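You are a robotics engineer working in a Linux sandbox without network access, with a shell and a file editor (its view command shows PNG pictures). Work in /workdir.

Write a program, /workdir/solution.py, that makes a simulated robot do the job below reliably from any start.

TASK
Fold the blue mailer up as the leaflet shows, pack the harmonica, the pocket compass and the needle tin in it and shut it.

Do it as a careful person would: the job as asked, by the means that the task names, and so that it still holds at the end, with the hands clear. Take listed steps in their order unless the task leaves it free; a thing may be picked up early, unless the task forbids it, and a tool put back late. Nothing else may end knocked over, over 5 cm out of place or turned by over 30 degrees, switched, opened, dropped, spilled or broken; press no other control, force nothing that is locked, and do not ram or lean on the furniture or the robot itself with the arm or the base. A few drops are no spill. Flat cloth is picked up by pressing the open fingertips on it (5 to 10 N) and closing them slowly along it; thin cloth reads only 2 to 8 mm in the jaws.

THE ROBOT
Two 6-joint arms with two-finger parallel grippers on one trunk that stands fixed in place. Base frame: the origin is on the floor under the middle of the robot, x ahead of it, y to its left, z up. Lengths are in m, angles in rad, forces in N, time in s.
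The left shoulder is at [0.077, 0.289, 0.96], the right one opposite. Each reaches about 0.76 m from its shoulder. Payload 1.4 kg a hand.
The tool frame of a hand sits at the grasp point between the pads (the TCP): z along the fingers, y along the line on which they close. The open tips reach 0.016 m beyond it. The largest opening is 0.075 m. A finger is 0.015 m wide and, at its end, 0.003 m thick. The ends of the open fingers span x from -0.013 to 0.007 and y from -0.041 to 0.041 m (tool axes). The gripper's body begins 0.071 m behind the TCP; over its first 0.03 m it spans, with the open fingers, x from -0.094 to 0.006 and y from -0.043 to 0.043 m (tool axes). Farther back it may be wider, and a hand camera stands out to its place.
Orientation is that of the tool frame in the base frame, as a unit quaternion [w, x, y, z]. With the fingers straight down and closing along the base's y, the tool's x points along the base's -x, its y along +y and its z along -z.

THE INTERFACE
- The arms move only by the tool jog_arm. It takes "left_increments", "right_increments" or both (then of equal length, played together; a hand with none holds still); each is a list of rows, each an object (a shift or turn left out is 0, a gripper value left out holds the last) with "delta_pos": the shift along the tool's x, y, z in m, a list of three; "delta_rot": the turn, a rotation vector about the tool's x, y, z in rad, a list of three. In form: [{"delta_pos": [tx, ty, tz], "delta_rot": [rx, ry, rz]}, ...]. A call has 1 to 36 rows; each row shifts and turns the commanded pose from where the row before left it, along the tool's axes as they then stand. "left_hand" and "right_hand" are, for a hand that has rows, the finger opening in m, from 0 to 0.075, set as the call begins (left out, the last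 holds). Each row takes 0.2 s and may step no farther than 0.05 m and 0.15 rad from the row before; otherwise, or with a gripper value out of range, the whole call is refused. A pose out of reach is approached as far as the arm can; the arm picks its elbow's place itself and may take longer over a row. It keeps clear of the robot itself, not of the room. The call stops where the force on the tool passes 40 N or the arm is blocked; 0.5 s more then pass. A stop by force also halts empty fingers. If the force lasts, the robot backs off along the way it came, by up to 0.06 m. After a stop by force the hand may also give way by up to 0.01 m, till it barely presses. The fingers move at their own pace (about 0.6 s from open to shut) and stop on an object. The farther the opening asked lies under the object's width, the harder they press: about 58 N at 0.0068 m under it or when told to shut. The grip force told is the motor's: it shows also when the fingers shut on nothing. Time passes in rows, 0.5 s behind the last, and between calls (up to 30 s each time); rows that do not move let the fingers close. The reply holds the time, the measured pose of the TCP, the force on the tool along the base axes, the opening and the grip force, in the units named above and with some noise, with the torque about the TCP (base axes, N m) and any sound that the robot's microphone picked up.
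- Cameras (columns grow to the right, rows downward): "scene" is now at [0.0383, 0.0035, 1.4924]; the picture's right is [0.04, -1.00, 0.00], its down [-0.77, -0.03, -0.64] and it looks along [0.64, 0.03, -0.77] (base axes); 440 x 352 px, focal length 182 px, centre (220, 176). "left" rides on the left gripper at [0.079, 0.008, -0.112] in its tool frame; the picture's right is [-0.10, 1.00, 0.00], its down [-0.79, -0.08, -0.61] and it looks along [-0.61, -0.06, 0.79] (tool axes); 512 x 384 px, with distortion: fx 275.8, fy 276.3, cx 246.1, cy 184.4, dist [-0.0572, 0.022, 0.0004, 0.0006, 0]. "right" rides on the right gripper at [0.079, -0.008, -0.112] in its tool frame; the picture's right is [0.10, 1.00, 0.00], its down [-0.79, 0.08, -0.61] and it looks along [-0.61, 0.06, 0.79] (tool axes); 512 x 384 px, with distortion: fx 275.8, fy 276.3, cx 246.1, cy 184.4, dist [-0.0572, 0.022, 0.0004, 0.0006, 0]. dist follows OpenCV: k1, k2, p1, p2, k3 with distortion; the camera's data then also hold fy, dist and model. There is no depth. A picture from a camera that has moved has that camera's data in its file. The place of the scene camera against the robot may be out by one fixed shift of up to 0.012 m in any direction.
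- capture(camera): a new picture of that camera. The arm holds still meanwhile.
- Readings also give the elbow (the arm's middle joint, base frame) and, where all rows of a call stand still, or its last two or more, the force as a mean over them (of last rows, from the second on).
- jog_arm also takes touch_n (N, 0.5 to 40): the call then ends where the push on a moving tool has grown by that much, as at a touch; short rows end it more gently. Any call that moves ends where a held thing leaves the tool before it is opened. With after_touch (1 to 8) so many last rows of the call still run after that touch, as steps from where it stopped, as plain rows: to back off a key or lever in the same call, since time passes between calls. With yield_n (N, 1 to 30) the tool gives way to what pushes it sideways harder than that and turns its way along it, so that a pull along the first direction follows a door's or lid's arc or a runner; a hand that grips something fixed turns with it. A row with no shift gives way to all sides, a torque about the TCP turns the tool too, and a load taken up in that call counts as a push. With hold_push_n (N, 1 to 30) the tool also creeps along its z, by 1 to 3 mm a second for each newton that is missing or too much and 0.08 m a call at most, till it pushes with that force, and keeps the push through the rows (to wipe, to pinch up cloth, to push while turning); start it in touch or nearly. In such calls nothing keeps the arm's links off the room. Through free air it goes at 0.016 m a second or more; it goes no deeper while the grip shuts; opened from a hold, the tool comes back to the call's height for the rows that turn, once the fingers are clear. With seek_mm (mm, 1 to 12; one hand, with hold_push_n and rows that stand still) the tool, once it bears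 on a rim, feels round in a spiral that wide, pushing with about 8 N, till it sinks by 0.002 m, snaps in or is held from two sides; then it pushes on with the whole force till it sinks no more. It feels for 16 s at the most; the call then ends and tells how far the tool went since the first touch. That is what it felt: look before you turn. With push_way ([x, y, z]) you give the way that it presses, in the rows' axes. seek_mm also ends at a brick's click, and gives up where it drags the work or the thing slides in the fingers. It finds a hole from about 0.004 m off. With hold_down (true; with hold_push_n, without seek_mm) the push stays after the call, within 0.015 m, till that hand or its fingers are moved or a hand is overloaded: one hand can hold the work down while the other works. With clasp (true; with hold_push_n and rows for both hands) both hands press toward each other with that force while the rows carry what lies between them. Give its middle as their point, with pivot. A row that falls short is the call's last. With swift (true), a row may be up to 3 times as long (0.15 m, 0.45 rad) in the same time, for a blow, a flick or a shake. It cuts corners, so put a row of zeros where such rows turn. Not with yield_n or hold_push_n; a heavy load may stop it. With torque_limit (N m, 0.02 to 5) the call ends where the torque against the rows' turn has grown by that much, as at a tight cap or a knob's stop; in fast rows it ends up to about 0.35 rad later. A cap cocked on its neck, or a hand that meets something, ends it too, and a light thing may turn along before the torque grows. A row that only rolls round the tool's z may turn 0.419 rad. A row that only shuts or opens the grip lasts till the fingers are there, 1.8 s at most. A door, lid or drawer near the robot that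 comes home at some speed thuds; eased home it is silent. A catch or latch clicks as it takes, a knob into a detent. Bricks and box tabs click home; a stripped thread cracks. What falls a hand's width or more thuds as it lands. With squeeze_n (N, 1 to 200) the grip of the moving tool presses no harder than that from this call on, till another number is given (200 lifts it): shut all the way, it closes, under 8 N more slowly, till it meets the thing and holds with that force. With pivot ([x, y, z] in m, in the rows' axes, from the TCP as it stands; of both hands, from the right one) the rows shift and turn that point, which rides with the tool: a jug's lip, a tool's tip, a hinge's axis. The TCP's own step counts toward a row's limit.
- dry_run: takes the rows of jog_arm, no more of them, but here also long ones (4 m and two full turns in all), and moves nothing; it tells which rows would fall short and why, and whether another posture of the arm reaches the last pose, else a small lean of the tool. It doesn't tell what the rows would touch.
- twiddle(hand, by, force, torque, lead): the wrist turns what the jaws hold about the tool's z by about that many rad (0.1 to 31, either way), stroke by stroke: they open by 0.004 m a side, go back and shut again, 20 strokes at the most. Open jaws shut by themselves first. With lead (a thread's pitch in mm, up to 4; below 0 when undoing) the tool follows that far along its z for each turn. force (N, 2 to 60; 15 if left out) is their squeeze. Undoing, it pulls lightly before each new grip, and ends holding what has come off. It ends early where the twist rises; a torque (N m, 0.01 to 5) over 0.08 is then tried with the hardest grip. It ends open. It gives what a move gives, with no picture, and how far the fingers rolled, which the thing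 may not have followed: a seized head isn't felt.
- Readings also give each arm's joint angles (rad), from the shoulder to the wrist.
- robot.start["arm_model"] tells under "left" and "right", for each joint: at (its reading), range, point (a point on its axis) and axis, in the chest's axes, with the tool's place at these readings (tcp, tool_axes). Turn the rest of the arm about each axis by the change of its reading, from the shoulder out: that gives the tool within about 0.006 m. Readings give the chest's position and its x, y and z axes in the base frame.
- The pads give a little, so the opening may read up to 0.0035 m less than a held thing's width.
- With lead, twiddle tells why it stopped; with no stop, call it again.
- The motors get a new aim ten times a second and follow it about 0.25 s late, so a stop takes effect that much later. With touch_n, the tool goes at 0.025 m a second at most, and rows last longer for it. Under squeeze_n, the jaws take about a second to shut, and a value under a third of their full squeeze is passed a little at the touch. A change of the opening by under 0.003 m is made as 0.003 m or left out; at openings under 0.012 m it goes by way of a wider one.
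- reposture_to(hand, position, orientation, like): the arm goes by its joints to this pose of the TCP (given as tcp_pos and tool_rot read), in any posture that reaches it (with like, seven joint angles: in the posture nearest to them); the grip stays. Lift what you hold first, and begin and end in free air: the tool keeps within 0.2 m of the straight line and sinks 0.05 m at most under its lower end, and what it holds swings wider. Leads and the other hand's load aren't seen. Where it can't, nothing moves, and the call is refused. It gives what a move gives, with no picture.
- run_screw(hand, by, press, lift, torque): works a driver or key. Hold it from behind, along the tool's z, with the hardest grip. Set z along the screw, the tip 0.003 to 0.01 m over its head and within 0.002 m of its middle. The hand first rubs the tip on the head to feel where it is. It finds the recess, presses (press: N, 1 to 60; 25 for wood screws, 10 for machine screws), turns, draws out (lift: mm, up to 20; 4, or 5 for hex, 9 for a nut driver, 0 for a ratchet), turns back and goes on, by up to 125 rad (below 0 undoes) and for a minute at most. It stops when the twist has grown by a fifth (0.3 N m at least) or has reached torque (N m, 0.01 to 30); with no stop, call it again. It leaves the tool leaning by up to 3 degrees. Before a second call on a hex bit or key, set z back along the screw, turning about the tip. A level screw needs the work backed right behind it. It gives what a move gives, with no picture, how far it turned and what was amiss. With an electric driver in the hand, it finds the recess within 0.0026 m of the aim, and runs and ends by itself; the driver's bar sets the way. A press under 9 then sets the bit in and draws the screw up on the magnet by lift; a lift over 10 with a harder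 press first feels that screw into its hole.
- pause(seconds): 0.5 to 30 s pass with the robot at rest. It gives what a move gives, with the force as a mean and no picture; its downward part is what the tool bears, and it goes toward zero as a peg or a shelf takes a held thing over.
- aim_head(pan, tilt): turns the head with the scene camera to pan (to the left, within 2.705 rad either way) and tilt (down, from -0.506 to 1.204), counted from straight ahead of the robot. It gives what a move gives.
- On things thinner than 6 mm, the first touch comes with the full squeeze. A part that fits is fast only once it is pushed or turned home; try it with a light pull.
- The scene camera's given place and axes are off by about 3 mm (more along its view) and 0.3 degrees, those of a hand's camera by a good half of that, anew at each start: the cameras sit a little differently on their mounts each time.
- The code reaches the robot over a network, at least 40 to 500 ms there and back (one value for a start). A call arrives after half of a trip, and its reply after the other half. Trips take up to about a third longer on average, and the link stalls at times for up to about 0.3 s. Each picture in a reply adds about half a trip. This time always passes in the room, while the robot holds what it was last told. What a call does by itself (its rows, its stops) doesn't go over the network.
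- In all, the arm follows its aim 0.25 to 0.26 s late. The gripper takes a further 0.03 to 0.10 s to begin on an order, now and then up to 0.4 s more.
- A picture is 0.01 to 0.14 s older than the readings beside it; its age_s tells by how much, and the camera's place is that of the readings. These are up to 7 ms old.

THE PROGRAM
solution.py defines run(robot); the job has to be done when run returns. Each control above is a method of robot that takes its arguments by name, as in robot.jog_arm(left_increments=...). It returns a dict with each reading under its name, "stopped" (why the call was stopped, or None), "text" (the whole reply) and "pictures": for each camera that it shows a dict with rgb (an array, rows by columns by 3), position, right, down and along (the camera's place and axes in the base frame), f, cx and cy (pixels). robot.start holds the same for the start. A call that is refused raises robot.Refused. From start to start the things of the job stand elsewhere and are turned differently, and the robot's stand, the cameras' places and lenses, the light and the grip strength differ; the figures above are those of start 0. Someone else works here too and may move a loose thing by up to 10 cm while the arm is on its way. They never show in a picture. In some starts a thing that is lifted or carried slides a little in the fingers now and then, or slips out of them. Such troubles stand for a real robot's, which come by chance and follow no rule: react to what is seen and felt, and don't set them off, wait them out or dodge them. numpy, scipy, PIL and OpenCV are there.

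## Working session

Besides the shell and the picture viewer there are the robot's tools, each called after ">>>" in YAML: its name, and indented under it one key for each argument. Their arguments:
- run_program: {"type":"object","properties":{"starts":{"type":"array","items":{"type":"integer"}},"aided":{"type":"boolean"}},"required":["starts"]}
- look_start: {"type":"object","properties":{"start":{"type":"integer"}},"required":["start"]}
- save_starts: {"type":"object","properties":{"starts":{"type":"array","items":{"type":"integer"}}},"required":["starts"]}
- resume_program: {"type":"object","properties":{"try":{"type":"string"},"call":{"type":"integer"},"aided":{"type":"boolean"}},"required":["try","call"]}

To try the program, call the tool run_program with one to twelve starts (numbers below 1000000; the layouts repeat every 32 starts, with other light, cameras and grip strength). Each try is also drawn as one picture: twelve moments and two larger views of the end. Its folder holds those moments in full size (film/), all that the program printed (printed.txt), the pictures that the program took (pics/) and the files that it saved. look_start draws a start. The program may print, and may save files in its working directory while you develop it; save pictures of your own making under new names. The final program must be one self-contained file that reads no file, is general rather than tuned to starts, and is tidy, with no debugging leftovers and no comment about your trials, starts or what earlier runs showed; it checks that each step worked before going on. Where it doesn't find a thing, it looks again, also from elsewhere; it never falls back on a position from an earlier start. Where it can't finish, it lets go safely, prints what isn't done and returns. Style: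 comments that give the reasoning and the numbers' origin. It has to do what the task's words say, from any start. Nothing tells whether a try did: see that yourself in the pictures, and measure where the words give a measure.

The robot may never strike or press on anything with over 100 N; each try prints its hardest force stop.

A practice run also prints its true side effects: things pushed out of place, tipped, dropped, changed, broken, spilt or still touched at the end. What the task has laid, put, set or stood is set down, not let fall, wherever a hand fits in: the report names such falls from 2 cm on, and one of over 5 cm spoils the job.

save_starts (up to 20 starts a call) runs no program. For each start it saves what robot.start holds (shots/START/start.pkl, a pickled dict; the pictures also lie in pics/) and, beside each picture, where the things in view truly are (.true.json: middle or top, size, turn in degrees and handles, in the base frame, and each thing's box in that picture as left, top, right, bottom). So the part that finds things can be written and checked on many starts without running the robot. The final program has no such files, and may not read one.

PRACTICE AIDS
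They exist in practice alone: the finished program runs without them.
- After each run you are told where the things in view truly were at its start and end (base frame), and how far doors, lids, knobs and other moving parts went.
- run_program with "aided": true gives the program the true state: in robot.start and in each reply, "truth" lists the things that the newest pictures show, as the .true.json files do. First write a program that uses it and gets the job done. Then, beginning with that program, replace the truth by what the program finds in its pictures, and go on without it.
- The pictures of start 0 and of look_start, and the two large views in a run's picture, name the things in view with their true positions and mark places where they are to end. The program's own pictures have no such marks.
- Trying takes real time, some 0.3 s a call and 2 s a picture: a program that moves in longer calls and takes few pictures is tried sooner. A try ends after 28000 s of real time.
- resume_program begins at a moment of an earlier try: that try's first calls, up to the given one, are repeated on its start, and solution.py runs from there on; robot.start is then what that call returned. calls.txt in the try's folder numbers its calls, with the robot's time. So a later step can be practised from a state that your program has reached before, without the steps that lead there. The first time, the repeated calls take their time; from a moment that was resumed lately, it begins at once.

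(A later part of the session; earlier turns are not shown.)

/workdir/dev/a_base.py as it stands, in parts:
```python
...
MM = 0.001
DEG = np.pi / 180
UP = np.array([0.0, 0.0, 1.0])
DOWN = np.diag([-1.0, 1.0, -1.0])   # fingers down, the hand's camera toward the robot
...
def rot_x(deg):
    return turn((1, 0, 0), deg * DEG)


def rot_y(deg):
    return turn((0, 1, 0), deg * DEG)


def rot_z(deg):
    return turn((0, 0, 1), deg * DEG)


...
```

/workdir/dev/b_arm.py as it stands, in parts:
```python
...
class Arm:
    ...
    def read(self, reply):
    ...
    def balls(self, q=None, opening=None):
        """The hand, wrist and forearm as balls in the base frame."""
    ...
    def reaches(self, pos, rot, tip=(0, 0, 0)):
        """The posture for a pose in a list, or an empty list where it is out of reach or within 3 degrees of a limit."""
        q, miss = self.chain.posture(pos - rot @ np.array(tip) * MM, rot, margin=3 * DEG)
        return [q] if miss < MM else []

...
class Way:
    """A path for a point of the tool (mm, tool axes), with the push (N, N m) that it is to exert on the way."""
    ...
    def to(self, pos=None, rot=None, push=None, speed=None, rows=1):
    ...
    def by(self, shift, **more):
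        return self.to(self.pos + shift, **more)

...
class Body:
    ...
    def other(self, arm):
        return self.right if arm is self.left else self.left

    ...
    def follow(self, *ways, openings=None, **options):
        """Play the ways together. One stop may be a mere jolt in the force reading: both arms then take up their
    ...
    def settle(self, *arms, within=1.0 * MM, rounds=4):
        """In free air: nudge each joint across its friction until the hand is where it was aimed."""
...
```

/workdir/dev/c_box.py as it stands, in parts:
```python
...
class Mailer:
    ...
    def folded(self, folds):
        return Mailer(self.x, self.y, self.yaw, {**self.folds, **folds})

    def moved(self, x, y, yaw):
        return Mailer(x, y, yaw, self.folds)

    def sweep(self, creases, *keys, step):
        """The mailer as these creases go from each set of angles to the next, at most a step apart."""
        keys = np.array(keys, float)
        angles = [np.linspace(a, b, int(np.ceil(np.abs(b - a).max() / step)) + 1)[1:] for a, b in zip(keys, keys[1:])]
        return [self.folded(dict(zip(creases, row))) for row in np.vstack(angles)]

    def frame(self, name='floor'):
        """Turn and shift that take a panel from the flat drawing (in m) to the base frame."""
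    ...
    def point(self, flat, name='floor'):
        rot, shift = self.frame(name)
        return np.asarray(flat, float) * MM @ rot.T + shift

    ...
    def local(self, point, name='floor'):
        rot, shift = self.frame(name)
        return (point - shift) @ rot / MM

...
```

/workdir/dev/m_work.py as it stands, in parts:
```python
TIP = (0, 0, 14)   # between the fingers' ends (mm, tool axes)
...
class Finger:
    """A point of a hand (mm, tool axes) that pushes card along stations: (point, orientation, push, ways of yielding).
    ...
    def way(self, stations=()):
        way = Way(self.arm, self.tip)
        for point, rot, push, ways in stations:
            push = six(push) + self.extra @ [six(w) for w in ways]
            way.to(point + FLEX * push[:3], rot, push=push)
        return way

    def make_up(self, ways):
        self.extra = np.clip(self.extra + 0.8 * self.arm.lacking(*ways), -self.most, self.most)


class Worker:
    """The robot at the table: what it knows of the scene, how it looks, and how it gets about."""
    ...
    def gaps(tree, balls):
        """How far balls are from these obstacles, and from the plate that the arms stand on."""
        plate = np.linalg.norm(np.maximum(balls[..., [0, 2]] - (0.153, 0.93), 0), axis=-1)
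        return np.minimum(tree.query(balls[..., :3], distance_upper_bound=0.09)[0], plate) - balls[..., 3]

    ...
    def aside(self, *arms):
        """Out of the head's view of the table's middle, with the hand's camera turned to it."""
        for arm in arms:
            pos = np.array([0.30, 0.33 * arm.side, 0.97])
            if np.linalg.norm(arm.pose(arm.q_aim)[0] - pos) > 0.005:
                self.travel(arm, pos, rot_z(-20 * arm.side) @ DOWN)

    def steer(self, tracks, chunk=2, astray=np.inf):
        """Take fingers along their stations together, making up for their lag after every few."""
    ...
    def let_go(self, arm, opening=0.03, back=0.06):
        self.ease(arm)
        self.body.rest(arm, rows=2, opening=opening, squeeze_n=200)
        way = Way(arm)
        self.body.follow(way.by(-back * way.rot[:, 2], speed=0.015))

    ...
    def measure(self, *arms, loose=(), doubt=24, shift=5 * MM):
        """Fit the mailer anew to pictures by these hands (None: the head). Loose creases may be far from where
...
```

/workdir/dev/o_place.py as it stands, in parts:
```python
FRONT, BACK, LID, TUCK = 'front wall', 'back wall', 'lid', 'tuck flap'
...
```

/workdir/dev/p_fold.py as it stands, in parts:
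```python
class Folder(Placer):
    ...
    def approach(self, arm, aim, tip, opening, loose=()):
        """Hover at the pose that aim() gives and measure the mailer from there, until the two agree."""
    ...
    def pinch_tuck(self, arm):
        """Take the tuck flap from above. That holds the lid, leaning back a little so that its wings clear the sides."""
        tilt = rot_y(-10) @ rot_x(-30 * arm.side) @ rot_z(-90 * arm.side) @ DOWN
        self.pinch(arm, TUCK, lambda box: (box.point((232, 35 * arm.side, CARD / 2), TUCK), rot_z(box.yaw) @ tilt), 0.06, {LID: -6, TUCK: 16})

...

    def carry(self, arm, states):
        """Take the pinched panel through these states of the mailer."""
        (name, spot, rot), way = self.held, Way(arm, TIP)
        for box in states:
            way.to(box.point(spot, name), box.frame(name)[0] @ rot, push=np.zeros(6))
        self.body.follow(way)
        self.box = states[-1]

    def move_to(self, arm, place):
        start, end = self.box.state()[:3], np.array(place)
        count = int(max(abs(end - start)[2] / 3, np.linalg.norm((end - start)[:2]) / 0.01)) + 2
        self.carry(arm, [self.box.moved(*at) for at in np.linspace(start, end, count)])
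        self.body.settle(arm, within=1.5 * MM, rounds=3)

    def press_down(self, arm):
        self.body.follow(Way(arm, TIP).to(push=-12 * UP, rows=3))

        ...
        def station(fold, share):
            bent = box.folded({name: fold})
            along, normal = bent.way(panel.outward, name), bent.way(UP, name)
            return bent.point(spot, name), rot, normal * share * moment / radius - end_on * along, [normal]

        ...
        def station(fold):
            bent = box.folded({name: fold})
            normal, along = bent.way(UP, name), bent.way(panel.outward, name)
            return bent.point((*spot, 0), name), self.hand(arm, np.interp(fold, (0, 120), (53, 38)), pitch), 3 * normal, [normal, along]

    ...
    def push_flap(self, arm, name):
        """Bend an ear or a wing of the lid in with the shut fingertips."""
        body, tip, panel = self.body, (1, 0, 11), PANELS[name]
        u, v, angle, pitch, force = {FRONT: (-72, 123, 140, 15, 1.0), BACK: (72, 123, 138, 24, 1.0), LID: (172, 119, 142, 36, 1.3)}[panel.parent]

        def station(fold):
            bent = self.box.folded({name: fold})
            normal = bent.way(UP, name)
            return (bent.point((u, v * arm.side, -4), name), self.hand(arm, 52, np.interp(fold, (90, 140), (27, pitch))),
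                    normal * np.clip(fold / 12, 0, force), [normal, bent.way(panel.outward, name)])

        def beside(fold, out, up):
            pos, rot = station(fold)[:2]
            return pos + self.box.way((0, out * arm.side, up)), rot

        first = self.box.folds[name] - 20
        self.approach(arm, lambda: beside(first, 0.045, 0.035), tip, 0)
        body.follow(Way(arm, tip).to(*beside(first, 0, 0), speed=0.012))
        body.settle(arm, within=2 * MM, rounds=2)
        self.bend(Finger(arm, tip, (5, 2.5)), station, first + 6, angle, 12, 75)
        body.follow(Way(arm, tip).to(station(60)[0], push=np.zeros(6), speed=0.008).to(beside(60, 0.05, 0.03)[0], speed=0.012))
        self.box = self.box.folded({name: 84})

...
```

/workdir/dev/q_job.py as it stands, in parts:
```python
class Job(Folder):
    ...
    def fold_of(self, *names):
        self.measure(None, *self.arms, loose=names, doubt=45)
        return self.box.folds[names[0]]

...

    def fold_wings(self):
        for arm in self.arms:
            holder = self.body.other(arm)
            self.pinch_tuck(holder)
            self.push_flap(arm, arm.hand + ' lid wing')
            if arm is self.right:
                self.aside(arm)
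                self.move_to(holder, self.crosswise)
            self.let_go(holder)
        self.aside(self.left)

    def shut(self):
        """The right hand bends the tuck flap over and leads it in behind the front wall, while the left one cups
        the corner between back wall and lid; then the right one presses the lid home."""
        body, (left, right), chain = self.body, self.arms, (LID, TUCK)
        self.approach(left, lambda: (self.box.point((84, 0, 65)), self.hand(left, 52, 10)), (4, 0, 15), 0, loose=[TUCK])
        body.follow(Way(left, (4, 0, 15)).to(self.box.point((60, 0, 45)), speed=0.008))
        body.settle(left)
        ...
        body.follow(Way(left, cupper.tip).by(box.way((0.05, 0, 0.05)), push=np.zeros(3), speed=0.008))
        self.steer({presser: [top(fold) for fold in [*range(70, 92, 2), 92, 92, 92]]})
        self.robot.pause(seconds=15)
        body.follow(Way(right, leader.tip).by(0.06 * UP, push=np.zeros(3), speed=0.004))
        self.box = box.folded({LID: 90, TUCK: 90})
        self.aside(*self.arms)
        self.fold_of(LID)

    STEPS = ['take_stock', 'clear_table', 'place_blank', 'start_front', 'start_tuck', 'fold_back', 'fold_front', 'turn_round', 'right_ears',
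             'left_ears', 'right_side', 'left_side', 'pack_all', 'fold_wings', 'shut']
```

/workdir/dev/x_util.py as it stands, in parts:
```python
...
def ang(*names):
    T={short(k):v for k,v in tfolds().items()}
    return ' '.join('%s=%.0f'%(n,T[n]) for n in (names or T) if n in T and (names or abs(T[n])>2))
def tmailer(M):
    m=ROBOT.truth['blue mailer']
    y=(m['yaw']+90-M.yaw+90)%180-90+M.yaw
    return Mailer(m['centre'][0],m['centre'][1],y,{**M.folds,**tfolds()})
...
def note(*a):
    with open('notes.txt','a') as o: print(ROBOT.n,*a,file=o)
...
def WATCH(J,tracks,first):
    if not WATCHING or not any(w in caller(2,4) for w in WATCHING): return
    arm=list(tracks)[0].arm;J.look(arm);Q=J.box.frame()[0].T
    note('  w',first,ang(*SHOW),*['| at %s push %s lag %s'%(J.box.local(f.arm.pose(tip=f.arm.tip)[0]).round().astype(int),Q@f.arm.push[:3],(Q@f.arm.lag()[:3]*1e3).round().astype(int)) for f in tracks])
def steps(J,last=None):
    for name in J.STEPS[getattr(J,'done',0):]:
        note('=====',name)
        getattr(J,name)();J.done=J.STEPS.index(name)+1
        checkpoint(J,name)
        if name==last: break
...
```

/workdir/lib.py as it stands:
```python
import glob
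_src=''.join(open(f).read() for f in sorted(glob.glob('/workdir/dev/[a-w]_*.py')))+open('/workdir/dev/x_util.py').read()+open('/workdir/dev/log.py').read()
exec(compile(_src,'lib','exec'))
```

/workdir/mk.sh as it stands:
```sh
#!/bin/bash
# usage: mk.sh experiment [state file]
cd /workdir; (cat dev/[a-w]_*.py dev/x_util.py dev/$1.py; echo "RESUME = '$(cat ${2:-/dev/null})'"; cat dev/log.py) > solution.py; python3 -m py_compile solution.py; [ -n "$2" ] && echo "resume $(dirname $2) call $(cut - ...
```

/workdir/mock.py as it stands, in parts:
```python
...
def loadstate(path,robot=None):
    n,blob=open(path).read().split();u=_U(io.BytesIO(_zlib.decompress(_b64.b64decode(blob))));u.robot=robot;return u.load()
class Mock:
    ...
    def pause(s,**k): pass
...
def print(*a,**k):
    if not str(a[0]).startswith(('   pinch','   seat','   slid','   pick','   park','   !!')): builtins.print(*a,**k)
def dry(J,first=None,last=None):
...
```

```bash
cd /workdir && cat > r1.py <<'E'
exec(open('mock.py').read().split("if __name__")[0])
J=loadstate('runs/069_start13/state_left_side.txt')
for place in [(0.42,0.05,0),(0.42,-0.06,0),(0.435,0.0,0)]:
  box=J.box.moved(*place)
  for arm in J.arms:
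    print(place,arm.hand)
    for lean in (30,15):
      tilt = rot_y(-10) @ rot_x(-lean * arm.side) @ rot_z(-90 * arm.side) @ DOWN
      b0=box.folded({LID:-6,TUCK:16});rel=b0.frame(TUCK)[0].T@rot_z(box.yaw)@tilt
      out=[]
      for t in range(16,111,10):
        b=box.folded({LID:-6,TUCK:t});q=arm.reaches(b.point((232,35*arm.side,1.5),TUCK),b.frame(TUCK)[0]@rel,TIP)
        out.append('%d:%s'%(t,'%.0f/%.0f'%(np.minimum(q[0]-arm.chain.low,arm.chain.high-q[0]).min()/DEG,Worker.gaps(NONE,arm.balls(q[0])).min()*1e3) if q else '-'))
      print('  A lean',lean,*out)
    for lean in (0,10,20,30):
      out=[]
      for l,p in ((-6,-6),(0,0),(20,20),(40,40),(72,40),(72,10),(90,5)):
        b=box.folded({LID:l});rot=rot_y(-p)@rot_x(-lean*arm.side)@rot_z(-90*arm.side)@DOWN
        q=arm.reaches(b.point((214+(25 if l<0 else -25),20*arm.side,0),LID),rot,(0,14*arm.side,15))
        out.append('%d,%d:%s'%(l,p,'%.0f'%(np.minimum(q[0]-arm.chain.low,arm.chain.high-q[0]).min()/DEG) if q else '-'))
      print('  B lean',lean,*out)
E
python3 r1.py
```

```text
(0.42, 0.05, 0) left
  A lean 30 16:43/248 26:51/230 36:50/211 46:48/183 56:41/148 66:32/106 76:26/67 86:6/40 96:- 106:-
  A lean 15 16:32/252 26:48/235 36:55/217 46:53/193 56:49/158 66:40/114 76:33/73 86:14/41 96:- 106:-
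  B lean 0 -6,-6:- 0,0:12 20,20:47 40,40:58 72,40:52 72,10:46 90,5:44
  B lean 10 -6,-6:- 0,0:22 20,20:56 40,40:49 72,40:43 72,10:55 90,5:54
  B lean 20 -6,-6:5 0,0:31 20,20:58 40,40:41 72,40:35 72,10:62 90,5:62
  B lean 30 -6,-6:16 0,0:39 20,20:55 40,40:35 72,40:28 72,10:55 90,5:57
(0.42, 0.05, 0) right
  A lean 30 16:34/238 26:51/223 36:64/207 46:61/185 56:58/152 66:50/111 76:41/73 86:22/47 96:3/33 106:-
  A lean 15 16:11/232 26:34/224 36:51/209 46:66/193 56:63/162 66:58/120 76:51/79 86:32/47 96:10/29 106:-
  B lean 0 -6,-6:- 0,0:- 20,20:26 40,40:56 72,40:55 72,10:26 90,5:24
  B lean 10 -6,-6:- 0,0:- 20,20:41 40,40:64 72,40:63 72,10:41 90,5:38
  B lean 20 -6,-6:- 0,0:12 20,20:53 40,40:62 72,40:56 72,10:53 90,5:51
  B lean 30 -6,-6:- 0,0:29 20,20:65 40,40:53 72,40:47 72,10:66 90,5:64
(0.42, -0.06, 0) left
  A lean 30 16:41/241 26:56/225 36:60/209 46:58/187 56:54/155 66:48/115 76:38/78 86:18/53 96:- 106:-
  A lean 15 16:19/238 26:39/226 36:55/211 46:63/194 56:59/165 66:54/125 76:46/84 86:28/53 96:6/36 106:-
  B lean 0 -6,-6:- 0,0:- 20,20:30 40,40:55 72,40:54 72,10:31 90,5:29
  B lean 10 -6,-6:- 0,0:- 20,20:45 40,40:62 72,40:61 72,10:45 90,5:43
  B lean 20 -6,-6:- 0,0:21 20,20:58 40,40:64 72,40:58 72,10:58 90,5:57
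  B lean 30 -6,-6:- 0,0:36 20,20:67 40,40:55 72,40:49 72,10:71 90,5:70
(0.42, -0.06, 0) right
  A lean 30 16:36/246 26:52/229 36:53/211 46:52/182 56:41/146 66:32/103 76:26/63 86:10/34 96:- 106:-
  A lean 15 16:26/249 26:43/233 36:58/216 46:57/191 56:49/155 66:39/111 76:32/68 86:17/35 96:- 106:-
  B lean 0 -6,-6:- 0,0:5 20,20:43 40,40:57 72,40:51 72,10:41 90,5:40
  B lean 10 -6,-6:- 0,0:16 20,20:52 40,40:48 72,40:42 72,10:50 90,5:49
  B lean 20 -6,-6:- 0,0:24 20,20:60 40,40:41 72,40:34 72,10:59 90,5:57
  B lean 30 -6,-6:6 0,0:32 20,20:58 40,40:35 72,40:28 72,10:56 90,5:59
(0.435, 0.0, 0) left
  A lean 30 16:41/250 26:55/232 36:54/214 46:52/191 56:49/160 66:42/120 76:33/84 86:13/59 96:- 106:-
  A lean 15 16:25/252 26:43/236 36:58/219 46:57/200 56:54/168 66:49/129 76:43/89 86:21/60 96:- 106:-
  B lean 0 -6,-6:- 0,0:- 20,20:39 40,40:57 72,40:56 72,10:39 90,5:37
  B lean 10 -6,-6:- 0,0:11 20,20:51 40,40:62 72,40:56 72,10:50 90,5:48
  B lean 20 -6,-6:- 0,0:25 20,20:61 40,40:53 72,40:47 72,10:61 90,5:59
  B lean 30 -6,-6:7 0,0:37 20,20:60 40,40:46 72,40:39 72,10:64 90,5:65
(0.435, 0.0, 0) right
  A lean 30 16:34/247 26:51/230 36:59/213 46:57/190 56:52/158 66:44/117 76:38/80 86:17/54 96:- 106:-
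  A lean 15 16:17/246 26:37/233 36:54/216 46:61/198 56:58/166 66:53/125 76:46/85 86:26/55 96:4/39 106:-
  B lean 0 -6,-6:- 0,0:- 20,20:34 40,40:59 72,40:58 72,10:33 90,5:31
  B lean 10 -6,-6:- 0,0:- 20,20:45 40,40:63 72,40:57 72,10:45 90,5:42
  B lean 20 -6,-6:- 0,0:16 20,20:56 40,40:54 72,40:48 72,10:55 90,5:53
  B lean 30 -6,-6:- 0,0:29 20,20:64 40,40:47 72,40:40 72,10:65 90,5:63
```

```bash
cd /workdir && cp -r dev old/dev5 && python3 - <<'E'
import re
p='dev/q_job.py';s=open(p).read()
a=s.index('    def fold_wings(self):');b=s.index("    STEPS = [")
s=s[:a]+'''    def fold_wings(self):
        for arm in self.arms:
            holder = self.body.other(arm)
            self.pinch_tuck(holder)
            self.push_flap(arm, arm.hand + ' lid wing')
            if arm is self.right:
                self.aside(arm)
                self.move_to(holder, (max(0.395, self.table.edge + 0.068), 0.03, 0))
                self.bend_tuck(holder)
            self.let_go(holder)

    def shut(self):
        self.close_lid(self.left)
        self.aside(*self.arms)
        self.fold_of(LID)

'''+s[b:]
open(p,'w').write(s)
p='dev/p_fold.py';s=open(p).read()
s=s.replace('''    def carry(self, arm, states):
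        """Take the pinched panel through these states of the mailer."""''','''    def carry(self, arm, states, weight=0.0):
        """Take the pinched panel through these states of the mailer, bearing down on it with a weight (N)."""''')
s=s.replace("box.frame(name)[0] @ rot, push=np.zeros(6))\n        self.body.follow(way)","box.frame(name)[0] @ rot, push=-weight * UP)\n        self.body.follow(way)")
s+='''
    def bend_tuck(self, arm):
        """Bend the pinched tuck flap forward as far as the wrist can follow; 10 N keep the mailer from sliding."""
        chain = (LID, TUCK)
        self.press_down(arm)
        self.carry(arm, self.box.sweep(chain, (-6, 16), (-12, 88), step=3), weight=10)
        WATCH(self, {Finger(arm, TIP, [0]): 0}, 0)
        self.robot.pause(seconds=5)
        self.carry(arm, self.box.sweep(chain, (-12, 88), (-5, 50), step=3), weight=6)

    def close_lid(self, arm):
        """Straddle the corner between lid and tuck flap: the front finger pushes the flap down, the jaws narrow the
        corner to a wedge and carry it into the mailer, and the rear finger presses the lid home."""
        body, v, chain = self.body, 15 * arm.side, (LID, TUCK)

        def hand(pitch):
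            return rot_z(self.box.yaw) @ rot_y(-pitch) @ rot_x(-20 * arm.side) @ rot_z(-90 * arm.side) @ DOWN

        def on_tuck(bent, force):
            return bent.point((214.1 + 32, v, 0), TUCK), hand(3), force * bent.way(UP, TUCK), [bent.way(UP, TUCK), bent.way((1, 0, 0), TUCK)]

        def on_lid(fold, pitch, force):
            bent = self.box.folded({LID: fold})
            normal, along = bent.way(UP, LID), bent.way((1, 0, 0), LID)
            return bent.point((214.1 - 27, v, 0), LID), hand(pitch), force * normal, [normal, along]

        front = Finger(arm, (2, -arm.side * 28, 16), (6, 3))
        self.aside(body.other(arm))
        self.approach(arm, lambda: (on_tuck(self.box, 0)[0] + 0.04 * UP, hand(3)), front.tip, 0.056)
        lid, tuck = (self.box.folds[name] for name in chain)
        body.follow(Way(arm, front.tip).to(on_tuck(self.box, 0)[0] + 0.01 * UP, speed=0.008))
        body.settle(arm, within=1.5 * MM, rounds=3)
        self.steer({front: [on_tuck(bent, min(3, (bent.folds[TUCK] - tuck) / 8)) for bent in self.box.sweep(chain, (lid, tuck), (lid + 3, 90), (3, 122), step=4)]})
        for gap in (44, 36, 29):
            point = self.box.folded({LID: 3}).point((214.1 - 24, v, 0), LID) + hand(3) @ (0, arm.side * (gap - 29) * 0.8 * MM, 0)
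            body.follow(Way(arm, (2, arm.side * gap / 2, 16)).to(point, rows=3), openings={arm: gap * MM})
            WATCH(self, {front: 0}, gap)
        rear = Finger(arm, (2, arm.side * gap / 2, 16), (6, 3))
        self.steer({rear: [on_lid(fold, min(fold, 40), 1.5) for fold in [*range(6, 73, 3), 72, 72, 72]]})
        for gap, pitch in ((36, 30), (48, 18), (68, 8)):
            rear.tip = (2, arm.side * gap / 2, 16)
            body.follow(rear.way([on_lid(72, pitch, 1.5)] * 2), openings={arm: gap * MM})
            WATCH(self, {rear: 0}, gap)
        self.steer({rear: [on_lid(fold, 8, 3) for fold in [*range(74, 93, 3), 93, 93, 93]]})
        self.robot.pause(seconds=15)
        body.follow(Way(arm, rear.tip).by(0.06 * UP, push=np.zeros(3), speed=0.004))
        self.box = self.box.folded({LID: 90, TUCK: 90})
'''
open(p,'w').write(s)
E
cat > m1.py <<'E'
exec(open('mock.py').read().split("if __name__")[0])
for p in sys.argv[2:]:
    print('###',p);J=loadstate(p);J.done=int(sys.argv[1]);dry(J)
E
python3 m1.py 13 runs/069_start13/state_left_side.txt runs/068_start24/state_left_side.txt; ls runs/070_start13/*.txt runs/068_start24/*.txt; head -c 5 runs/070_start13/state_left_side.txt; grep -n "=====" runs/070_start13/notes.txt
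```

```text
### runs/069_start13/state_left_side.txt
### runs/068_start24/state_left_side.txt
runs/068_start24/calls.txt
runs/068_start24/log.txt
runs/068_start24/notes.txt
runs/068_start24/printed.txt
runs/068_start24/state_clear_table.txt
runs/068_start24/state_fold_back.txt
runs/068_start24/state_fold_front.txt
runs/068_start24/state_left_ears.txt
runs/068_start24/state_place_blank.txt
runs/068_start24/state_right_ears.txt
runs/068_start24/state_right_side.txt
runs/068_start24/state_start_front.txt
runs/068_start24/state_start_tuck.txt
runs/068_start24/state_take_stock.txt
runs/068_start24/state_turn_round.txt
runs/070_start13/calls.txt
runs/070_start13/log.txt
runs/070_start13/notes.txt
runs/070_start13/printed.txt
runs/070_start13/state_fold_wings.txt
runs/070_start13/state_left_side.txt
runs/070_start13/state_pack_all.txt
runs/070_start13/state_right_side.txt
runs/070_start13/state_shut.txt
827 e1:613 ===== right_side
10:722 ===== left_side
19:827 ===== pack_all
39:950 ===== fold_wings
97:1119 ===== shutTraceback (most recent call last):
  File "/workdir/m1.py", line 3, in <module>
    print('###',p);J=loadstate(p);J.done=int(sys.argv[1]);dry(J)
                     ~~~~~~~~~^^^
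  File "<string>", line 5, in loadstate
FileNotFoundError: [Errno 2] No such file or directory: 'runs/068_start24/state_left_side.txt'
```

```bash
cd /workdir && python3 m1.py 13 runs/070_start13/state_left_side.txt; ./mk.sh e4 runs/070_start13/state_left_side.txt
```

```text
### runs/070_start13/state_left_side.txt
resume runs/070_start13 call 827
```

>>> resume_program:
  try: "runs/070_start13"
  call: 827
  aided: true

```text
start 13: the program ran to its end; ended at 1218 s after 252 calls; force stops 0; side effects: none; picture: runs/073_start13/film.png
truly, at the start (base frame, m): blue mailer middle [0.469, 0.072, 0.741], turned -18.0 degrees; harmonica middle [0.422, -0.323, 0.748], turned 170.0 degrees; blue mailer inside top [0.47, 0.076, 0.743], turned -18.0 degrees; pocket compass middle [0.459, -0.174, 0.748], turned 68.0 degrees; needle tin middle [0.533, 0.516, 0.748], turned 133.0 degrees; blue mailer left front ear middle [0.341, 0.027, 0.741], turned to -0.0 degrees (shut 90.0, open 0.0); blue mailer front wall middle [0.443, -0.007, 0.741], turned to 0.0 degrees (shut 90.0, open 0.0); blue mailer left inner wall middle [0.289, 0.129, 0.741], turned to -0.0 degrees (shut 90.0, open 0.0); blue mailer left wall top middle [0.321, 0.119, 0.741], turned to -0.0 degrees (shut 90.0, open 0.0); blue mailer left outer wall middle [0.354, 0.108, 0.741], turned to -0.0 degrees (shut 90.0, open 0.0); blue mailer left back ear middle [0.391, 0.182, 0.741], turned to 0.0 degrees (shut 90.0, open 0.0); blue mailer left lid wing middle [0.424, 0.259, 0.741], turned to 0.0 degrees (shut 90.0, open 0.0); blue mailer right front ear middle [0.546, -0.039, 0.741], turned to -0.0 degrees (shut 90.0, open 0.0); blue mailer back wall middle [0.494, 0.151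, 0.741], turned to -0.0 degrees (shut 90.0, open 0.0); blue mailer lid middle [0.519, 0.228, 0.741], turned to -0.0 degrees (shut 90.0, open 0.0); blue mailer right outer wall middle [0.583, 0.035, 0.741], turned to -0.0 degrees (shut 90.0, open 0.0)
truly, at the end (base frame, m): blue mailer middle [0.367, 0.032, 0.741], turned -86.0 degrees; harmonica middle [0.358, -0.378, 0.748], turned 165.0 degrees; pocket compass middle [0.574, -0.246, 0.748], turned 57.0 degrees; needle tin middle [0.533, 0.516, 0.748], turned 133.0 degrees; copper shield can middle [0.405, -0.47, 0.773], turned -90.0 degrees; blue mailer left wall top middle [0.361, 0.117, 0.804], turned to 93.8 degrees (shut 90.0, open 0.0); blue mailer left lid wing middle [0.359, 0.109, 0.79], turned to 88.8 degrees (shut 90.0, open 0.0); blue mailer left outer wall middle [0.361, 0.12, 0.773], turned to 89.6 degrees (shut 90.0, open 0.0); copper shield can middle [0.405, -0.56, 0.773], turned -90.0 degrees; blue mailer right wall top middle [0.373, -0.053, 0.804], turned to 92.8 degrees (shut 90.0, open 0.0); silvered amplifier tube middle [0.527, -0.482, 0.79], turned -90.0 degrees; blue mailer lid middle [0.368, 0.032, 0.813], turned to 79.3 degrees (shut 90.0, open 0.0); blue mailer right lid wing middle [0.37, -0.046, 0.79], turned to 88.8 degrees (shut 90.0, open 0.0); blue mailer right outer wall middle [0.373, -0.057, 0.773], turned to 89.6 degrees (shut 90.0, open 0.0); blue mailer tuck flap middle [0.319, 0.028, 0.793], turned to 98.7 degrees (shut 90.0, open 0.0); blue mailer front wall middle [0.315, 0.028, 0.773], turned to 89.3 degrees (shut 90.0, open 0.0)
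truly, parts that move: blue mailer left front ear turns from 90 (shut) to 0 (open) degrees: -0 at the start, -0 to 90 on the way, 89.4 at the end; blue mailer front wall turns from 90 (shut) to 0 (open) degrees: 0 at the start, 0 to 89.7 on the way, 89.3 at the end; blue mailer left inner wall turns from 90 (shut) to 0 (open) degrees: -0 at the start, -0.1 to 109.7 on the way, 85.5 at the end; blue mailer left wall top turns from 90 (shut) to 0 (open) degrees: -0 at the start, -0 to 99.7 on the way, 93.8 at the end; blue mailer left outer wall turns from 90 (shut) to 0 (open) degrees: -0 at the start, -0 to 90.4 on the way, 89.6 at the end; blue mailer left back ear turns from 90 (shut) to 0 (open) degrees: 0 at the start, 0 to 91.2 on the way, 89.4 at the end; blue mailer left lid wing turns from 90 (shut) to 0 (open) degrees: 0 at the start, -0.1 to 140.1 on the way, 88.8 at the end; blue mailer right front ear turns from 90 (shut) to 0 (open) degrees: -0 at the start, -0 to 90.1 on the way, 89.4 at the end
all steps done
```

```bash
cd /workdir; grep -v "  w .*llw=.* rlw=0 \|  w .* l=-[67] tf=1. llw=8. rlw" runs/073_start13/notes.txt | cut -c1-220
```

```text
827 ===== fold_wings
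833 M pinch<pinch_tuck err 3 1 0.4 (prior 1 -3 -0.2) fw=89 bw=89 l=-7(+3) tf=17 lfe=90 lbe=90 low=93 lwt=94 liw=86(+4) llw=-0(-4) rfe=90 rbe=89 row=90(-3) rwt=93 riw=86(+4) misfit 0.04
843    pinch tuck flap right 2.0
849 M push_flap<fold_wings err 2 1 0.3 (prior 1 1 0.4) fw=89 bw=89 l=-7 tf=17 lfe=89 lbe=89 low=90(+4) lwt=94 liw=86(+4) rfe=90 rbe=89 row=90(-3) rwt=93 riw=86(+4) rlw=0(+4) misfit 0.02
914 M pinch<pinch_tuck err 2 -3 -0.4 (prior 1 5 0.3) fw=90 bw=90 l=-6(+3) tf=16 lfe=89 lbe=89 low=90(+4) lwt=94 liw=86(+4) llw=84(+8) rfe=90 rbe=89 row=90(-3) rwt=93 riw=86(+4) misfit 0.05
924    pinch tuck flap left 2.0
929 M push_flap<fold_wings err 3 0 0.3 (prior -2 -3 0.6) fw=90 bw=90 l=-6(+3) tf=17 lfe=89 lbe=89 low=90(+4) lwt=94 liw=86(+4) llw=84(+8) rfe=89 rbe=89 row=90(-3) rwt=93 riw=86(+4) misfit 0.04
992   w 0 fw=90 bw=90 l=-5 tf=88 llw=83 rlw=86 | at [ 51  34 157] push [  0.   0. -10.] lag [4 1 9]
997 == checkpoint fold_wings t 1144.8
997 ===== shut
1002 M close_lid<shut err 3 -4 -0.4 (prior 7 -5 -0.0) fw=90 bw=90 l=-7 tf=51 lfe=89 lbe=89 low=90(+4) lwt=94 liw=86(+4) llw=83(+7) rfe=89 rbe=89 row=90(-3) rwt=93 riw=86(+4) rlw=86(+5) misfit 0.04
1009   w 0 fw=90 bw=90 l=-2 tf=55 llw=83 rlw=86 | at [ 32  16 183] push [-0.6  0.  -0.8] lag [ 4 -1  1]
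1011   w 2 fw=90 bw=90 l=-2 tf=58 llw=83 rlw=86 | at [ 29  15 181] push [-0.5  0.  -1.5] lag [ 3  0 -1]
1013   w 4 fw=90 bw=90 l=-2 tf=68 llw=83 rlw=86 | at [ 27  16 177] push [-0.2 -0.  -2.8] lag [ 2 -1 -1]
1015   w 6 fw=90 bw=90 l=-2 tf=75 llw=83 rlw=86 | at [ 26  16 173] push [ 0.5 -0.  -3.2] lag [ 1 -1 -2]
1017   w 8 fw=90 bw=90 l=-3 tf=84 llw=83 rlw=86 | at [ 27  16 170] push [ 1.2 -0.  -3.8] lag [-2 -1 -3]
1019   w 10 fw=90 bw=90 l=-3 tf=94 llw=83 rlw=86 | at [ 30  16 166] push [ 1.9  0.  -4.3] lag [-7 -1 -5]
1021   w 12 fw=90 bw=90 l=-3 tf=104 llw=83 rlw=86 | at [ 31  16 162] push [ 2.2  0.  -5.1] lag [-10  -1  -6]
1023   w 14 fw=90 bw=90 l=-3 tf=114 llw=83 rlw=86 | at [ 31  16 157] push [ 2.3 -0.  -6. ] lag [-11  -1  -7]
1025   w 16 fw=90 bw=90 l=-3 tf=131 llw=83 rlw=86 | at [ 30  16 148] push [ 2.6 -0.  -7. ] lag [-11  -1  -3]
1027   w 44 fw=90 bw=90 l=-5 tf=139 llw=83 rlw=86 | at [ 61  22 131] push [ 2.6 -0.  -7. ] lag [ 0 -7  9]
1029   w 36 fw=90 bw=90 l=-3 tf=142 llw=83 rlw=86 | at [ 57  22 129] push [ 2.6 -0.  -7. ] lag [-2 -7 12]
1031   w 29 fw=90 bw=90 l=-2 tf=147 llw=83 rlw=86 | at [ 54  22 128] push [ 2.6 -0.  -7. ] lag [-5 -7 12]
1033   w 0 fw=90 bw=91 l=-1 tf=145 llw=83 rlw=86 | at [ 27  19 135] push [-1.5  0.  -0.2] lag [14 -4  1]
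1035   w 2 fw=90 bw=91 l=5 tf=149 llw=83 rlw=86 | at [ 28  19 132] push [ 0.7  0.  -1.4] lag [ 7 -4  3]
1037   w 4 fw=90 bw=91 l=8 tf=151 llw=83 rlw=86 | at [ 26  19 133] push [ 1.7 -0.  -1.3] lag [ 1 -4 -1]
1039   w 6 fw=90 bw=91 l=11 tf=155 llw=83 rlw=86 | at [ 25  18 134] push [ 2.3  0.  -1.5] lag [-5 -3 -5]
1041   w 8 fw=90 bw=91 l=16 tf=156 llw=83 rlw=86 | at [ 19  18 133] push [ 2.1  0.  -1.8] lag [-6 -3 -7]
1043   w 10 fw=90 bw=91 l=27 tf=153 llw=83 rlw=86 | at [ 10  19 125] push [ 1.9 -0.  -2.2] lag [-3 -4 -3]
1045   w 12 fw=90 bw=91 l=27 tf=154 llw=84 rlw=86 | at [  9  18 126] push [ 1.8  0.  -2.3] lag [-8 -3 -9]
1047   w 14 fw=90 bw=91 l=28 tf=156 llw=84 rlw=86 | at [  9  17 125] push [ 0.9 -0.  -2.7] lag [-13  -2 -14]
1049   w 16 fw=90 bw=91 l=28 tf=156 llw=84 rlw=86 | at [  7  16 124] push [-1.3 -0.  -3.2] lag [-16  -1 -19]
1051   w 18 fw=90 bw=91 l=67 tf=138 llw=88 rlw=89 | at [-24  19  86] push [-3.5  0.  -4.6] lag [11 -4 12]
1053   w 20 fw=90 bw=91 l=73 tf=137 llw=88 rlw=89 | at [-25  20  81] push [-2.   0.  -3.7] lag [ 9 -5 11]
1055   w 22 fw=90 bw=91 l=73 tf=137 llw=88 rlw=89 | at [-25  20  80] push [-1.   0.  -2.7] lag [ 7 -5  7]
1057   w 24 fw=90 bw=91 l=73 tf=137 llw=89 rlw=89 | at [-23  19  81] push [ 0.3 -0.  -2.4] lag [ 6 -4  7]
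1059   w 36 fw=90 bw=91 l=60 tf=129 llw=88 rlw=88 | at [-12  14  95] push [ 1.1 -0.  -1.9] lag [-5  1 -7]
1061   w 48 fw=90 bw=91 l=61 tf=111 llw=88 rlw=88 | at [-9 13 92] push [ 1.1 -0.  -1.9] lag [-8  2 -4]
1063   w 68 fw=90 bw=91 l=58 tf=107 llw=88 rlw=88 | at [-7 14 92] push [ 1.1 -0.  -1.9] lag [-10   1  -4]
1065   w 0 fw=90 bw=91 l=68 tf=105 llw=89 rlw=89 | at [-12  13  84] push [ 1.  -0.  -3.3] lag [-7  2 -2]
1067   w 2 fw=90 bw=91 l=74 tf=102 llw=89 rlw=89 | at [-15  13  78] push [ 0.2 -0.  -2.7] lag [-6  2 -4]
1069   w 4 fw=90 bw=91 l=84 tf=96 llw=89 rlw=89 | at [-16  13  70] push [-0.1 -0.  -3. ] lag [-5  2 -3]
1071   w 6 fw=89 bw=91 l=92 tf=93 llw=89 rlw=89 | at [-17  13  62] push [-0.3  0.  -3.3] lag [-5  2 -1]
1073   w 8 fw=89 bw=91 l=92 tf=93 llw=89 rlw=89 | at [-17  13  63] push [-1.1  0.  -2.7] lag [-5  2 -1]
1079 M shut err 3 -2 0.6 (prior 22 -2 -4.4) fw=89 bw=91 l=79 tf=99(-9) lfe=89 lbe=89 low=90(+4) lwt=94 liw=86(+4) llw=89 rfe=89 rbe=89 row=90(-3) rwt=93 riw=86(+4) rlw=89 misfit 0.04
1079 == checkpoint shut t None
```

```bash
cd /workdir && python3 - <<'E'
p='dev/p_fold.py';s=open(p).read()
a=s.index('    def close_lid(self, arm):')
s=s[:a]+'''    def close_lid(self, arm, tuck=118):
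        """Straddle the corner between lid and tuck flap: the front finger pushes the flap down, the jaws carry the
        corner as a wedge into the mailer, and the rear finger presses the lid home. The flap passes the front wall
        from 107 degrees on; bent beyond 130 it would no longer press on that wall, which is what holds the lid."""
        body, v, chain = self.body, 15 * arm.side, (LID, TUCK)

        def hand(pitch):
            return rot_z(self.box.yaw) @ rot_y(-pitch) @ rot_x(-20 * arm.side) @ rot_z(-90 * arm.side) @ DOWN

        def on_tuck(bent, force):
            normal = bent.way(UP, TUCK)
            return bent.point((214.1 + np.interp(bent.folds[TUCK], (50, 110), (37, 44)), v, 0), TUCK), hand(1), force * normal, [normal, bent.way((1, 0, 0), TUCK)]

        def wedge(fold):
            bent = self.box.folded({LID: fold, TUCK: tuck})
            normal = bent.way(UP, LID)
            return bent.point((214.1 + 41, v, 0), TUCK), hand(1 + fold / 2), np.clip(fold / 10, 0, 1.5) * normal - UP, [normal, bent.way((1, 0, 0), LID)]

        def on_lid(fold, pitch, force):
            bent = self.box.folded({LID: fold})
            normal = bent.way(UP, LID)
            return bent.point((214.1 - 42, v, 0), LID), hand(pitch), force * normal, [normal, bent.way((1, 0, 0), LID)]

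        def jaws(gap, side, station):
            finger.tip = (2, side * arm.side * gap / 2, 16)
            body.follow(finger.way([station] * 2), openings={arm: gap * MM})
            WATCH(self, {finger: 0}, gap)
            finger.make_up(station[3])

        finger = Finger(arm, (2, -arm.side * 26, 16), (3, 2.5))
        self.aside(body.other(arm))
        self.approach(arm, lambda: (on_tuck(self.box, 0)[0] + 0.04 * UP, hand(1)), finger.tip, 0.052)
        lid, first = (self.box.folds[name] for name in chain)
        body.follow(Way(arm, finger.tip).to(on_tuck(self.box, 0)[0] + 0.01 * UP, speed=0.008))
        body.settle(arm, within=1.5 * MM, rounds=3)
        self.steer({finger: [on_tuck(bent, min(2.5, (bent.folds[TUCK] - first) / 8)) for bent in self.box.sweep(chain, (lid, first), (lid + 2, 90), (0, 110), step=4)]})
        finger = Finger(arm, finger.tip, (5, 2.5))
        jaws(40, -1, wedge(2))
        self.steer({finger: [wedge(fold) for fold in range(4, 41, 3)]})
        self.box = self.box.folded({LID: 38, TUCK: tuck})
        self.measure(None, *self.arms, loose=[LID], doubt=10, shift=0.012)
        jaws(44, -1, wedge(43))
        self.steer({finger: [wedge(fold) for fold in [*range(46, 68, 3), 68, 68]]})
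        for gap, pitch in ((48, 24), (54, 14), (66, 8)):
            jaws(gap, 1, on_lid(69, pitch, 2.5))
        self.steer({finger: [on_lid(fold, 8, 4) for fold in [*range(72, 94, 3), 94, 94]]})
        self.robot.pause(seconds=15)
        body.follow(Way(arm, finger.tip).by(0.06 * UP, push=np.zeros(3), speed=0.004))
        self.box = self.box.folded({LID: 90, TUCK: 90})
'''
s=s.replace("LID: (172, 119, 142, 36, 1.3)","LID: (172, 119, 148, 36, 1.3)")
open(p,'w').write(s)
p='dev/x_util.py';s=open(p).read()
s=s.replace("    note('  w',first,ang(*SHOW),","    note('  w',first,ang(*SHOW),'box',(J.box.local(tmailer(J.box).point((0,0,0))+np.r_[J.off,0])[:2]).round(),'%.1f'%(ROBOT.truth['blue mailer']['centre'][2]*1e3-741),")
open(p,'w').write(s)
E
cat > dev/e4.py <<'E'
SHOW=('l','tf','llw','rlw')
def main(J):
    global JJ,WATCHING;JJ=J
    J.done=max(J.done,13)
    WATCHING=['bend_tuck','shut']
    steps(J)
E
python3 m1.py 13 runs/070_start13/state_left_side.txt; ./mk.sh e4 runs/070_start13/state_left_side.txt
```

```text
### runs/070_start13/state_left_side.txt
resume runs/070_start13 call 827
```

>>> resume_program:
  try: "runs/070_start13"
  call: 827
  aided: true

```text
start 13: the program ran to its end; ended at 1214 s after 210 calls; force stops 0; side effects: none; picture: runs/074_start13/film.png
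truly, at the start (base frame, m): blue mailer middle [0.469, 0.072, 0.741], turned -18.0 degrees; harmonica middle [0.422, -0.323, 0.748], turned 170.0 degrees; blue mailer inside top [0.47, 0.076, 0.743], turned -18.0 degrees; pocket compass middle [0.459, -0.174, 0.748], turned 68.0 degrees; needle tin middle [0.533, 0.516, 0.748], turned 133.0 degrees; blue mailer left front ear middle [0.341, 0.027, 0.741], turned to -0.0 degrees (shut 90.0, open 0.0); blue mailer front wall middle [0.443, -0.007, 0.741], turned to 0.0 degrees (shut 90.0, open 0.0); blue mailer left inner wall middle [0.289, 0.129, 0.741], turned to -0.0 degrees (shut 90.0, open 0.0); blue mailer left wall top middle [0.321, 0.119, 0.741], turned to -0.0 degrees (shut 90.0, open 0.0); blue mailer left outer wall middle [0.354, 0.108, 0.741], turned to -0.0 degrees (shut 90.0, open 0.0); blue mailer left back ear middle [0.391, 0.182, 0.741], turned to 0.0 degrees (shut 90.0, open 0.0); blue mailer left lid wing middle [0.424, 0.259, 0.741], turned to 0.0 degrees (shut 90.0, open 0.0); blue mailer right front ear middle [0.546, -0.039, 0.741], turned to -0.0 degrees (shut 90.0, open 0.0); blue mailer back wall middle [0.494, 0.151, 0.741], turned to -0.0 degrees (shut 90.0, open 0.0); blue mailer lid middle [0.519, 0.228, 0.741], turned to -0.0 degrees (shut 90.0, open 0.0); blue mailer right outer wall middle [0.583, 0.035, 0.741], turned to -0.0 degrees (shut 90.0, open 0.0)
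truly, at the end (base frame, m): blue mailer middle [0.381, 0.132, 0.741], turned -86.0 degrees; harmonica middle [0.358, -0.378, 0.748], turned 165.0 degrees; blue mailer inside top [0.385, 0.133, 0.743], turned -86.0 degrees; pocket compass middle [0.574, -0.246, 0.748], turned 57.0 degrees; needle tin middle [0.533, 0.516, 0.748], turned 133.0 degrees; blue mailer left lid wing middle [0.391, 0.213, 0.845], turned to 84.4 degrees (shut 90.0, open 0.0); blue mailer left wall top middle [0.374, 0.217, 0.804], turned to 93.5 degrees (shut 90.0, open 0.0); blue mailer tuck flap middle [0.376, 0.132, 0.902], turned to 69.4 degrees (shut 90.0, open 0.0); blue mailer left outer wall middle [0.374, 0.221, 0.773], turned to 89.6 degrees (shut 90.0, open 0.0); blue mailer left inner wall middle [0.375, 0.213, 0.773], turned to 85.9 degrees (shut 90.0, open 0.0); blue mailer left back ear middle [0.404, 0.219, 0.772], turned to 89.4 degrees (shut 90.0, open 0.0); blue mailer lid middle [0.419, 0.135, 0.852], turned to 17.8 degrees (shut 90.0, open 0.0); copper shield can middle [0.405, -0.47, 0.773], turned -90.0 degrees; blue mailer front wall middle [0.329, 0.128, 0.773], turned to 89.7 degrees (shut 90.0, open 0.0); blue mailer back wall middle [0.433, 0.136, 0.773], turned to 89.1 degrees (shut 90.0, open 0.0); blue mailer right lid wing middle [0.403, 0.054, 0.845], turned to 82.9 degrees (shut 90.0, open 0.0)
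truly, parts that move: blue mailer left front ear turns from 90 (shut) to 0 (open) degrees: -0 at the start, -0 to 89.4 on the way, 89.4 at the end; blue mailer front wall turns from 90 (shut) to 0 (open) degrees: 0 at the start, 0 to 89.7 on the way, 89.7 at the end; blue mailer left inner wall turns from 90 (shut) to 0 (open) degrees: -0 at the start, -0 to 85.9 on the way, 85.9 at the end; blue mailer left wall top turns from 90 (shut) to 0 (open) degrees: -0 at the start, -0 to 93.6 on the way, 93.5 at the end; blue mailer left outer wall turns from 90 (shut) to 0 (open) degrees: -0 at the start, -0 to 89.6 on the way, 89.6 at the end; blue mailer left back ear turns from 90 (shut) to 0 (open) degrees: 0 at the start, 0 to 89.4 on the way, 89.4 at the end; blue mailer left lid wing turns from 90 (shut) to 0 (open) degrees: 0 at the start, -0.1 to 141.8 on the way, 84.4 at the end; blue mailer right front ear turns from 90 (shut) to 0 (open) degrees: -0 at the start, -0 to 89.4 on the way, 89.4 at the end
all steps done
```

```bash
cd /workdir; cut -c1-180 runs/074_start13/notes.txt
```

```text
827 ===== fold_wings
833 M pinch<pinch_tuck err 3 1 0.5 (prior 1 -3 -0.2) fw=89 bw=89 l=-7(+3) tf=17(-3) lfe=90 lbe=89 low=93 lwt=94 liw=86(+4) llw=-0(-4) rfe=90 rbe=90 row=90(-3) rwt=93 riw=86(+4) mis
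843    pinch tuck flap right 2.0
849 M push_flap<fold_wings err 3 1 0.9 (prior 2 2 0.5) fw=89 bw=89 l=-6 tf=18 lfe=89 lbe=89 low=90(+4) lwt=94 liw=86(+4) rfe=90 rbe=90 row=90(-3) rwt=93 riw=86(+4) rlw=0(+3) misfit
891 M pinch<pinch_tuck err 3 -2 -0.6 (prior -6 7 0.9) fw=90 bw=90 l=-6(+3) tf=16 lfe=89 lbe=89 low=90(+4) lwt=94 liw=86(+4) llw=85(+7) rfe=90 rbe=90 row=90(-3) rwt=93 riw=86(+4) rl
901    pinch tuck flap left 2.0
907 M push_flap<fold_wings err 5 0 0.0 (prior 1 -3 0.4) fw=90 bw=90 l=-6(+3) tf=16(-3) lfe=89 lbe=89 low=90(+4) lwt=94 liw=86(+4) llw=85(+8) rfe=89 rbe=89 row=90(-3) rwt=93 riw=86(
949   w 0 l=-5 tf=88 llw=84 rlw=83 box [-5.  3.] 7.0 | at [ 51  34 158] push [  0.   0. -10.] lag [4 1 8]
954 == checkpoint fold_wings t 1144.0
954 ===== shut
960 M close_lid<shut err 3 -3 0.3 (prior 7 -3 1.0) fw=90 bw=90 l=-7 tf=50 lfe=89 lbe=89 low=90(+4) lwt=94 liw=86(+4) llw=84(+8) rfe=89 rbe=89 row=90(-3) rwt=93 riw=86(+4) rlw=83(+4
967   w 0 l=-3 tf=58 llw=84 rlw=83 box [-4.  3.] 0.0 | at [ 27  16 187] push [-0.6  0.  -0.7] lag [ 3 -1  1]
969   w 2 l=-3 tf=58 llw=84 rlw=83 box [-4.  3.] 0.0 | at [ 25  16 186] push [-0.7 -0.  -1.3] lag [ 0 -1 -2]
971   w 4 l=-2 tf=70 llw=84 rlw=83 box [-4.  3.] 0.0 | at [ 20  16 179] push [-0.6 -0.  -2.4] lag [ 2 -1  1]
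973   w 6 l=-2 tf=75 llw=84 rlw=83 box [-4.  3.] 0.0 | at [ 18  16 176] push [-0.1 -0.  -2.3] lag [ 0 -1 -1]
975   w 8 l=-2 tf=82 llw=84 rlw=83 box [-4.  3.] 0.0 | at [ 18  16 171] push [ 0.2 -0.  -2.6] lag [-2 -1 -2]
977   w 10 l=-1 tf=90 llw=84 rlw=83 box [-4.  3.] 0.0 | at [ 16  17 167] push [ 0.5 -0.  -3. ] lag [-3 -2 -3]
979   w 12 l=-0 tf=103 llw=84 rlw=83 box [-4.  3.] 0.0 | at [ 15  16 158] push [ 0.9 -0.  -3.6] lag [-3 -1 -2]
981   w 14 l=0 tf=110 llw=84 rlw=83 box [-4.  3.] 0.0 | at [ 15  17 154] push [ 1.2  0.  -3.8] lag [-5 -1 -4]
983   w 40 l=2 tf=114 llw=84 rlw=83 box [-4.  3.] 0.0 | at [ 13  16 152] push [-0.2  0.  -1. ] lag [-2 -1 -7]
985   w 0 l=10 tf=117 llw=84 rlw=83 box [-4.  2.] 0.0 | at [ -2  16 142] push [-0.4  0.  -3.1] lag [ 7 -1 -1]
987   w 2 l=10 tf=120 llw=84 rlw=83 box [-4.  2.] 0.0 | at [ -6  17 136] push [ 0.2  0.  -3.5] lag [ 3 -2 -1]
989   w 4 l=11 tf=124 llw=84 rlw=83 box [-4.  2.] 0.0 | at [ -9  16 130] push [ 0.6  0.  -3.4] lag [-1 -1 -1]
991   w 6 l=13 tf=126 llw=84 rlw=83 box [-4.  2.] 0.0 | at [-11  16 126] push [ 0.7 -0.  -3.4] lag [-6 -1 -4]
993   w 8 l=17 tf=128 llw=84 rlw=83 box [-4.  2.] 0.0 | at [-15  16 120] push [ 0.4 -0.  -3.7] lag [-7 -1 -6]
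995   w 10 l=22 tf=130 llw=84 rlw=83 box [-4.  2.] 0.0 | at [-20  15 112] push [ 0.   0.  -4.1] lag [-7  0 -5]
997   w 12 l=26 tf=130 llw=84 rlw=83 box [-4.  2.] 1.0 | at [-23  15 108] push [-0.5  0.  -4.7] lag [-6  0 -5]
1000 M close_lid<shut err 2 -3 0.6 (prior 4 -2 0.3) fw=90 bw=91 l=26(+3) tf=130(-4) lfe=89 lbe=89 low=90(+4) lwt=94 liw=86(+4) llw=84(+11) rfe=89 rbe=89 row=90(-3) rwt=93 riw=86(+4
1002   w 44 l=26 tf=131 llw=84 rlw=83 box [-4.  3.] 0.0 | at [-25  15 103] push [-0.9  0.  -5.2] lag [-6  0 -5]
1004   w 0 l=26 tf=134 llw=84 rlw=83 box [-4.  3.] 0.0 | at [-24  14  99] push [-1. -0. -6.] lag [-11   1 -10]
1006   w 2 l=27 tf=135 llw=84 rlw=83 box [-12.   3.] 0.0 | at [-25  13  90] push [-1.3  0.  -7.2] lag [-12   2 -10]
1008   w 4 l=26 tf=131 llw=84 rlw=83 box [-38.   5.] 0.0 | at [-37  15  66] push [-1.3 -0.  -7.7] lag [-1  0  4]
1010   w 6 l=27 tf=134 llw=84 rlw=84 box [-39.   5.] 0.0 | at [-35  16  62] push [-2.1  0.  -6. ] lag [-3 -1 -1]
1012   w 8 l=28 tf=134 llw=85 rlw=84 box [-39.   5.] 0.0 | at [-34  16  62] push [-3.  -0.  -5.4] lag [-4 -1 -2]
1014   w 48 l=21 tf=118 llw=85 rlw=83 box [-39.   5.] 0.0 | at [-1 18 85] push [-4.3  0.  -5. ] lag [-2 -3  0]
1016   w 54 l=13 tf=92 llw=85 rlw=83 box [-40.   5.] 0.0 | at [ 2 18 87] push [-4.4 -0.  -4.5] lag [-4 -3 -1]
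1018   w 66 l=9 tf=90 llw=85 rlw=83 box [-43.   7.] 0.0 | at [ 0 17 87] push [-4.4  0.  -4.4] lag [-3 -2 -2]
1020   w 0 l=10 tf=89 llw=85 rlw=83 box [-43.   7.] 1.0 | at [-1 17 87] push [-4.3 -0.  -6.6] lag [-4 -2 -7]
1022   w 2 l=14 tf=89 llw=85 rlw=83 box [-43.   7.] 3.0 | at [ 2 17 86] push [-2.8 -0.  -8.7] lag [ -8  -2 -12]
1024   w 4 l=26 tf=89 llw=85 rlw=83 box [-42.   6.] 11.0 | at [12 16 84] push [-0.6 -0.  -9. ] lag [-18  -1 -17]
1026   w 6 l=28 tf=89 llw=85 rlw=84 box [-42.   6.] 12.0 | at [13 16 84] push [-0.3  0.  -9. ] lag [-20  -1 -23]
1028   w 8 l=28 tf=89 llw=85 rlw=84 box [-41.   6.] 12.0 | at [14 16 83] push [-0.3 -0.  -9. ] lag [-21  -1 -23]
1034 M shut err 9 -100 1.2 (prior 6 -104 -4.4) fw=90 bw=89 l=18(+52) tf=69(+8) lfe=89 lbe=89 low=90(+4) lwt=94 liw=86(+4) llw=84(+12) rfe=89 rbe=89 row=90(-3) rwt=94(-3) riw=85(+5)
1037 M shut err 1 -1 0.9 (prior 6 -104 -4.4) fw=90 bw=89 l=18 tf=69(+21) lfe=89 lbe=89 low=90(+4) lwt=94 liw=86(+4) llw=84(+11) rfe=89 rbe=89 row=90(-3) rwt=94(-3) riw=85(+5) rlw=8
1037 == checkpoint shut t None
```

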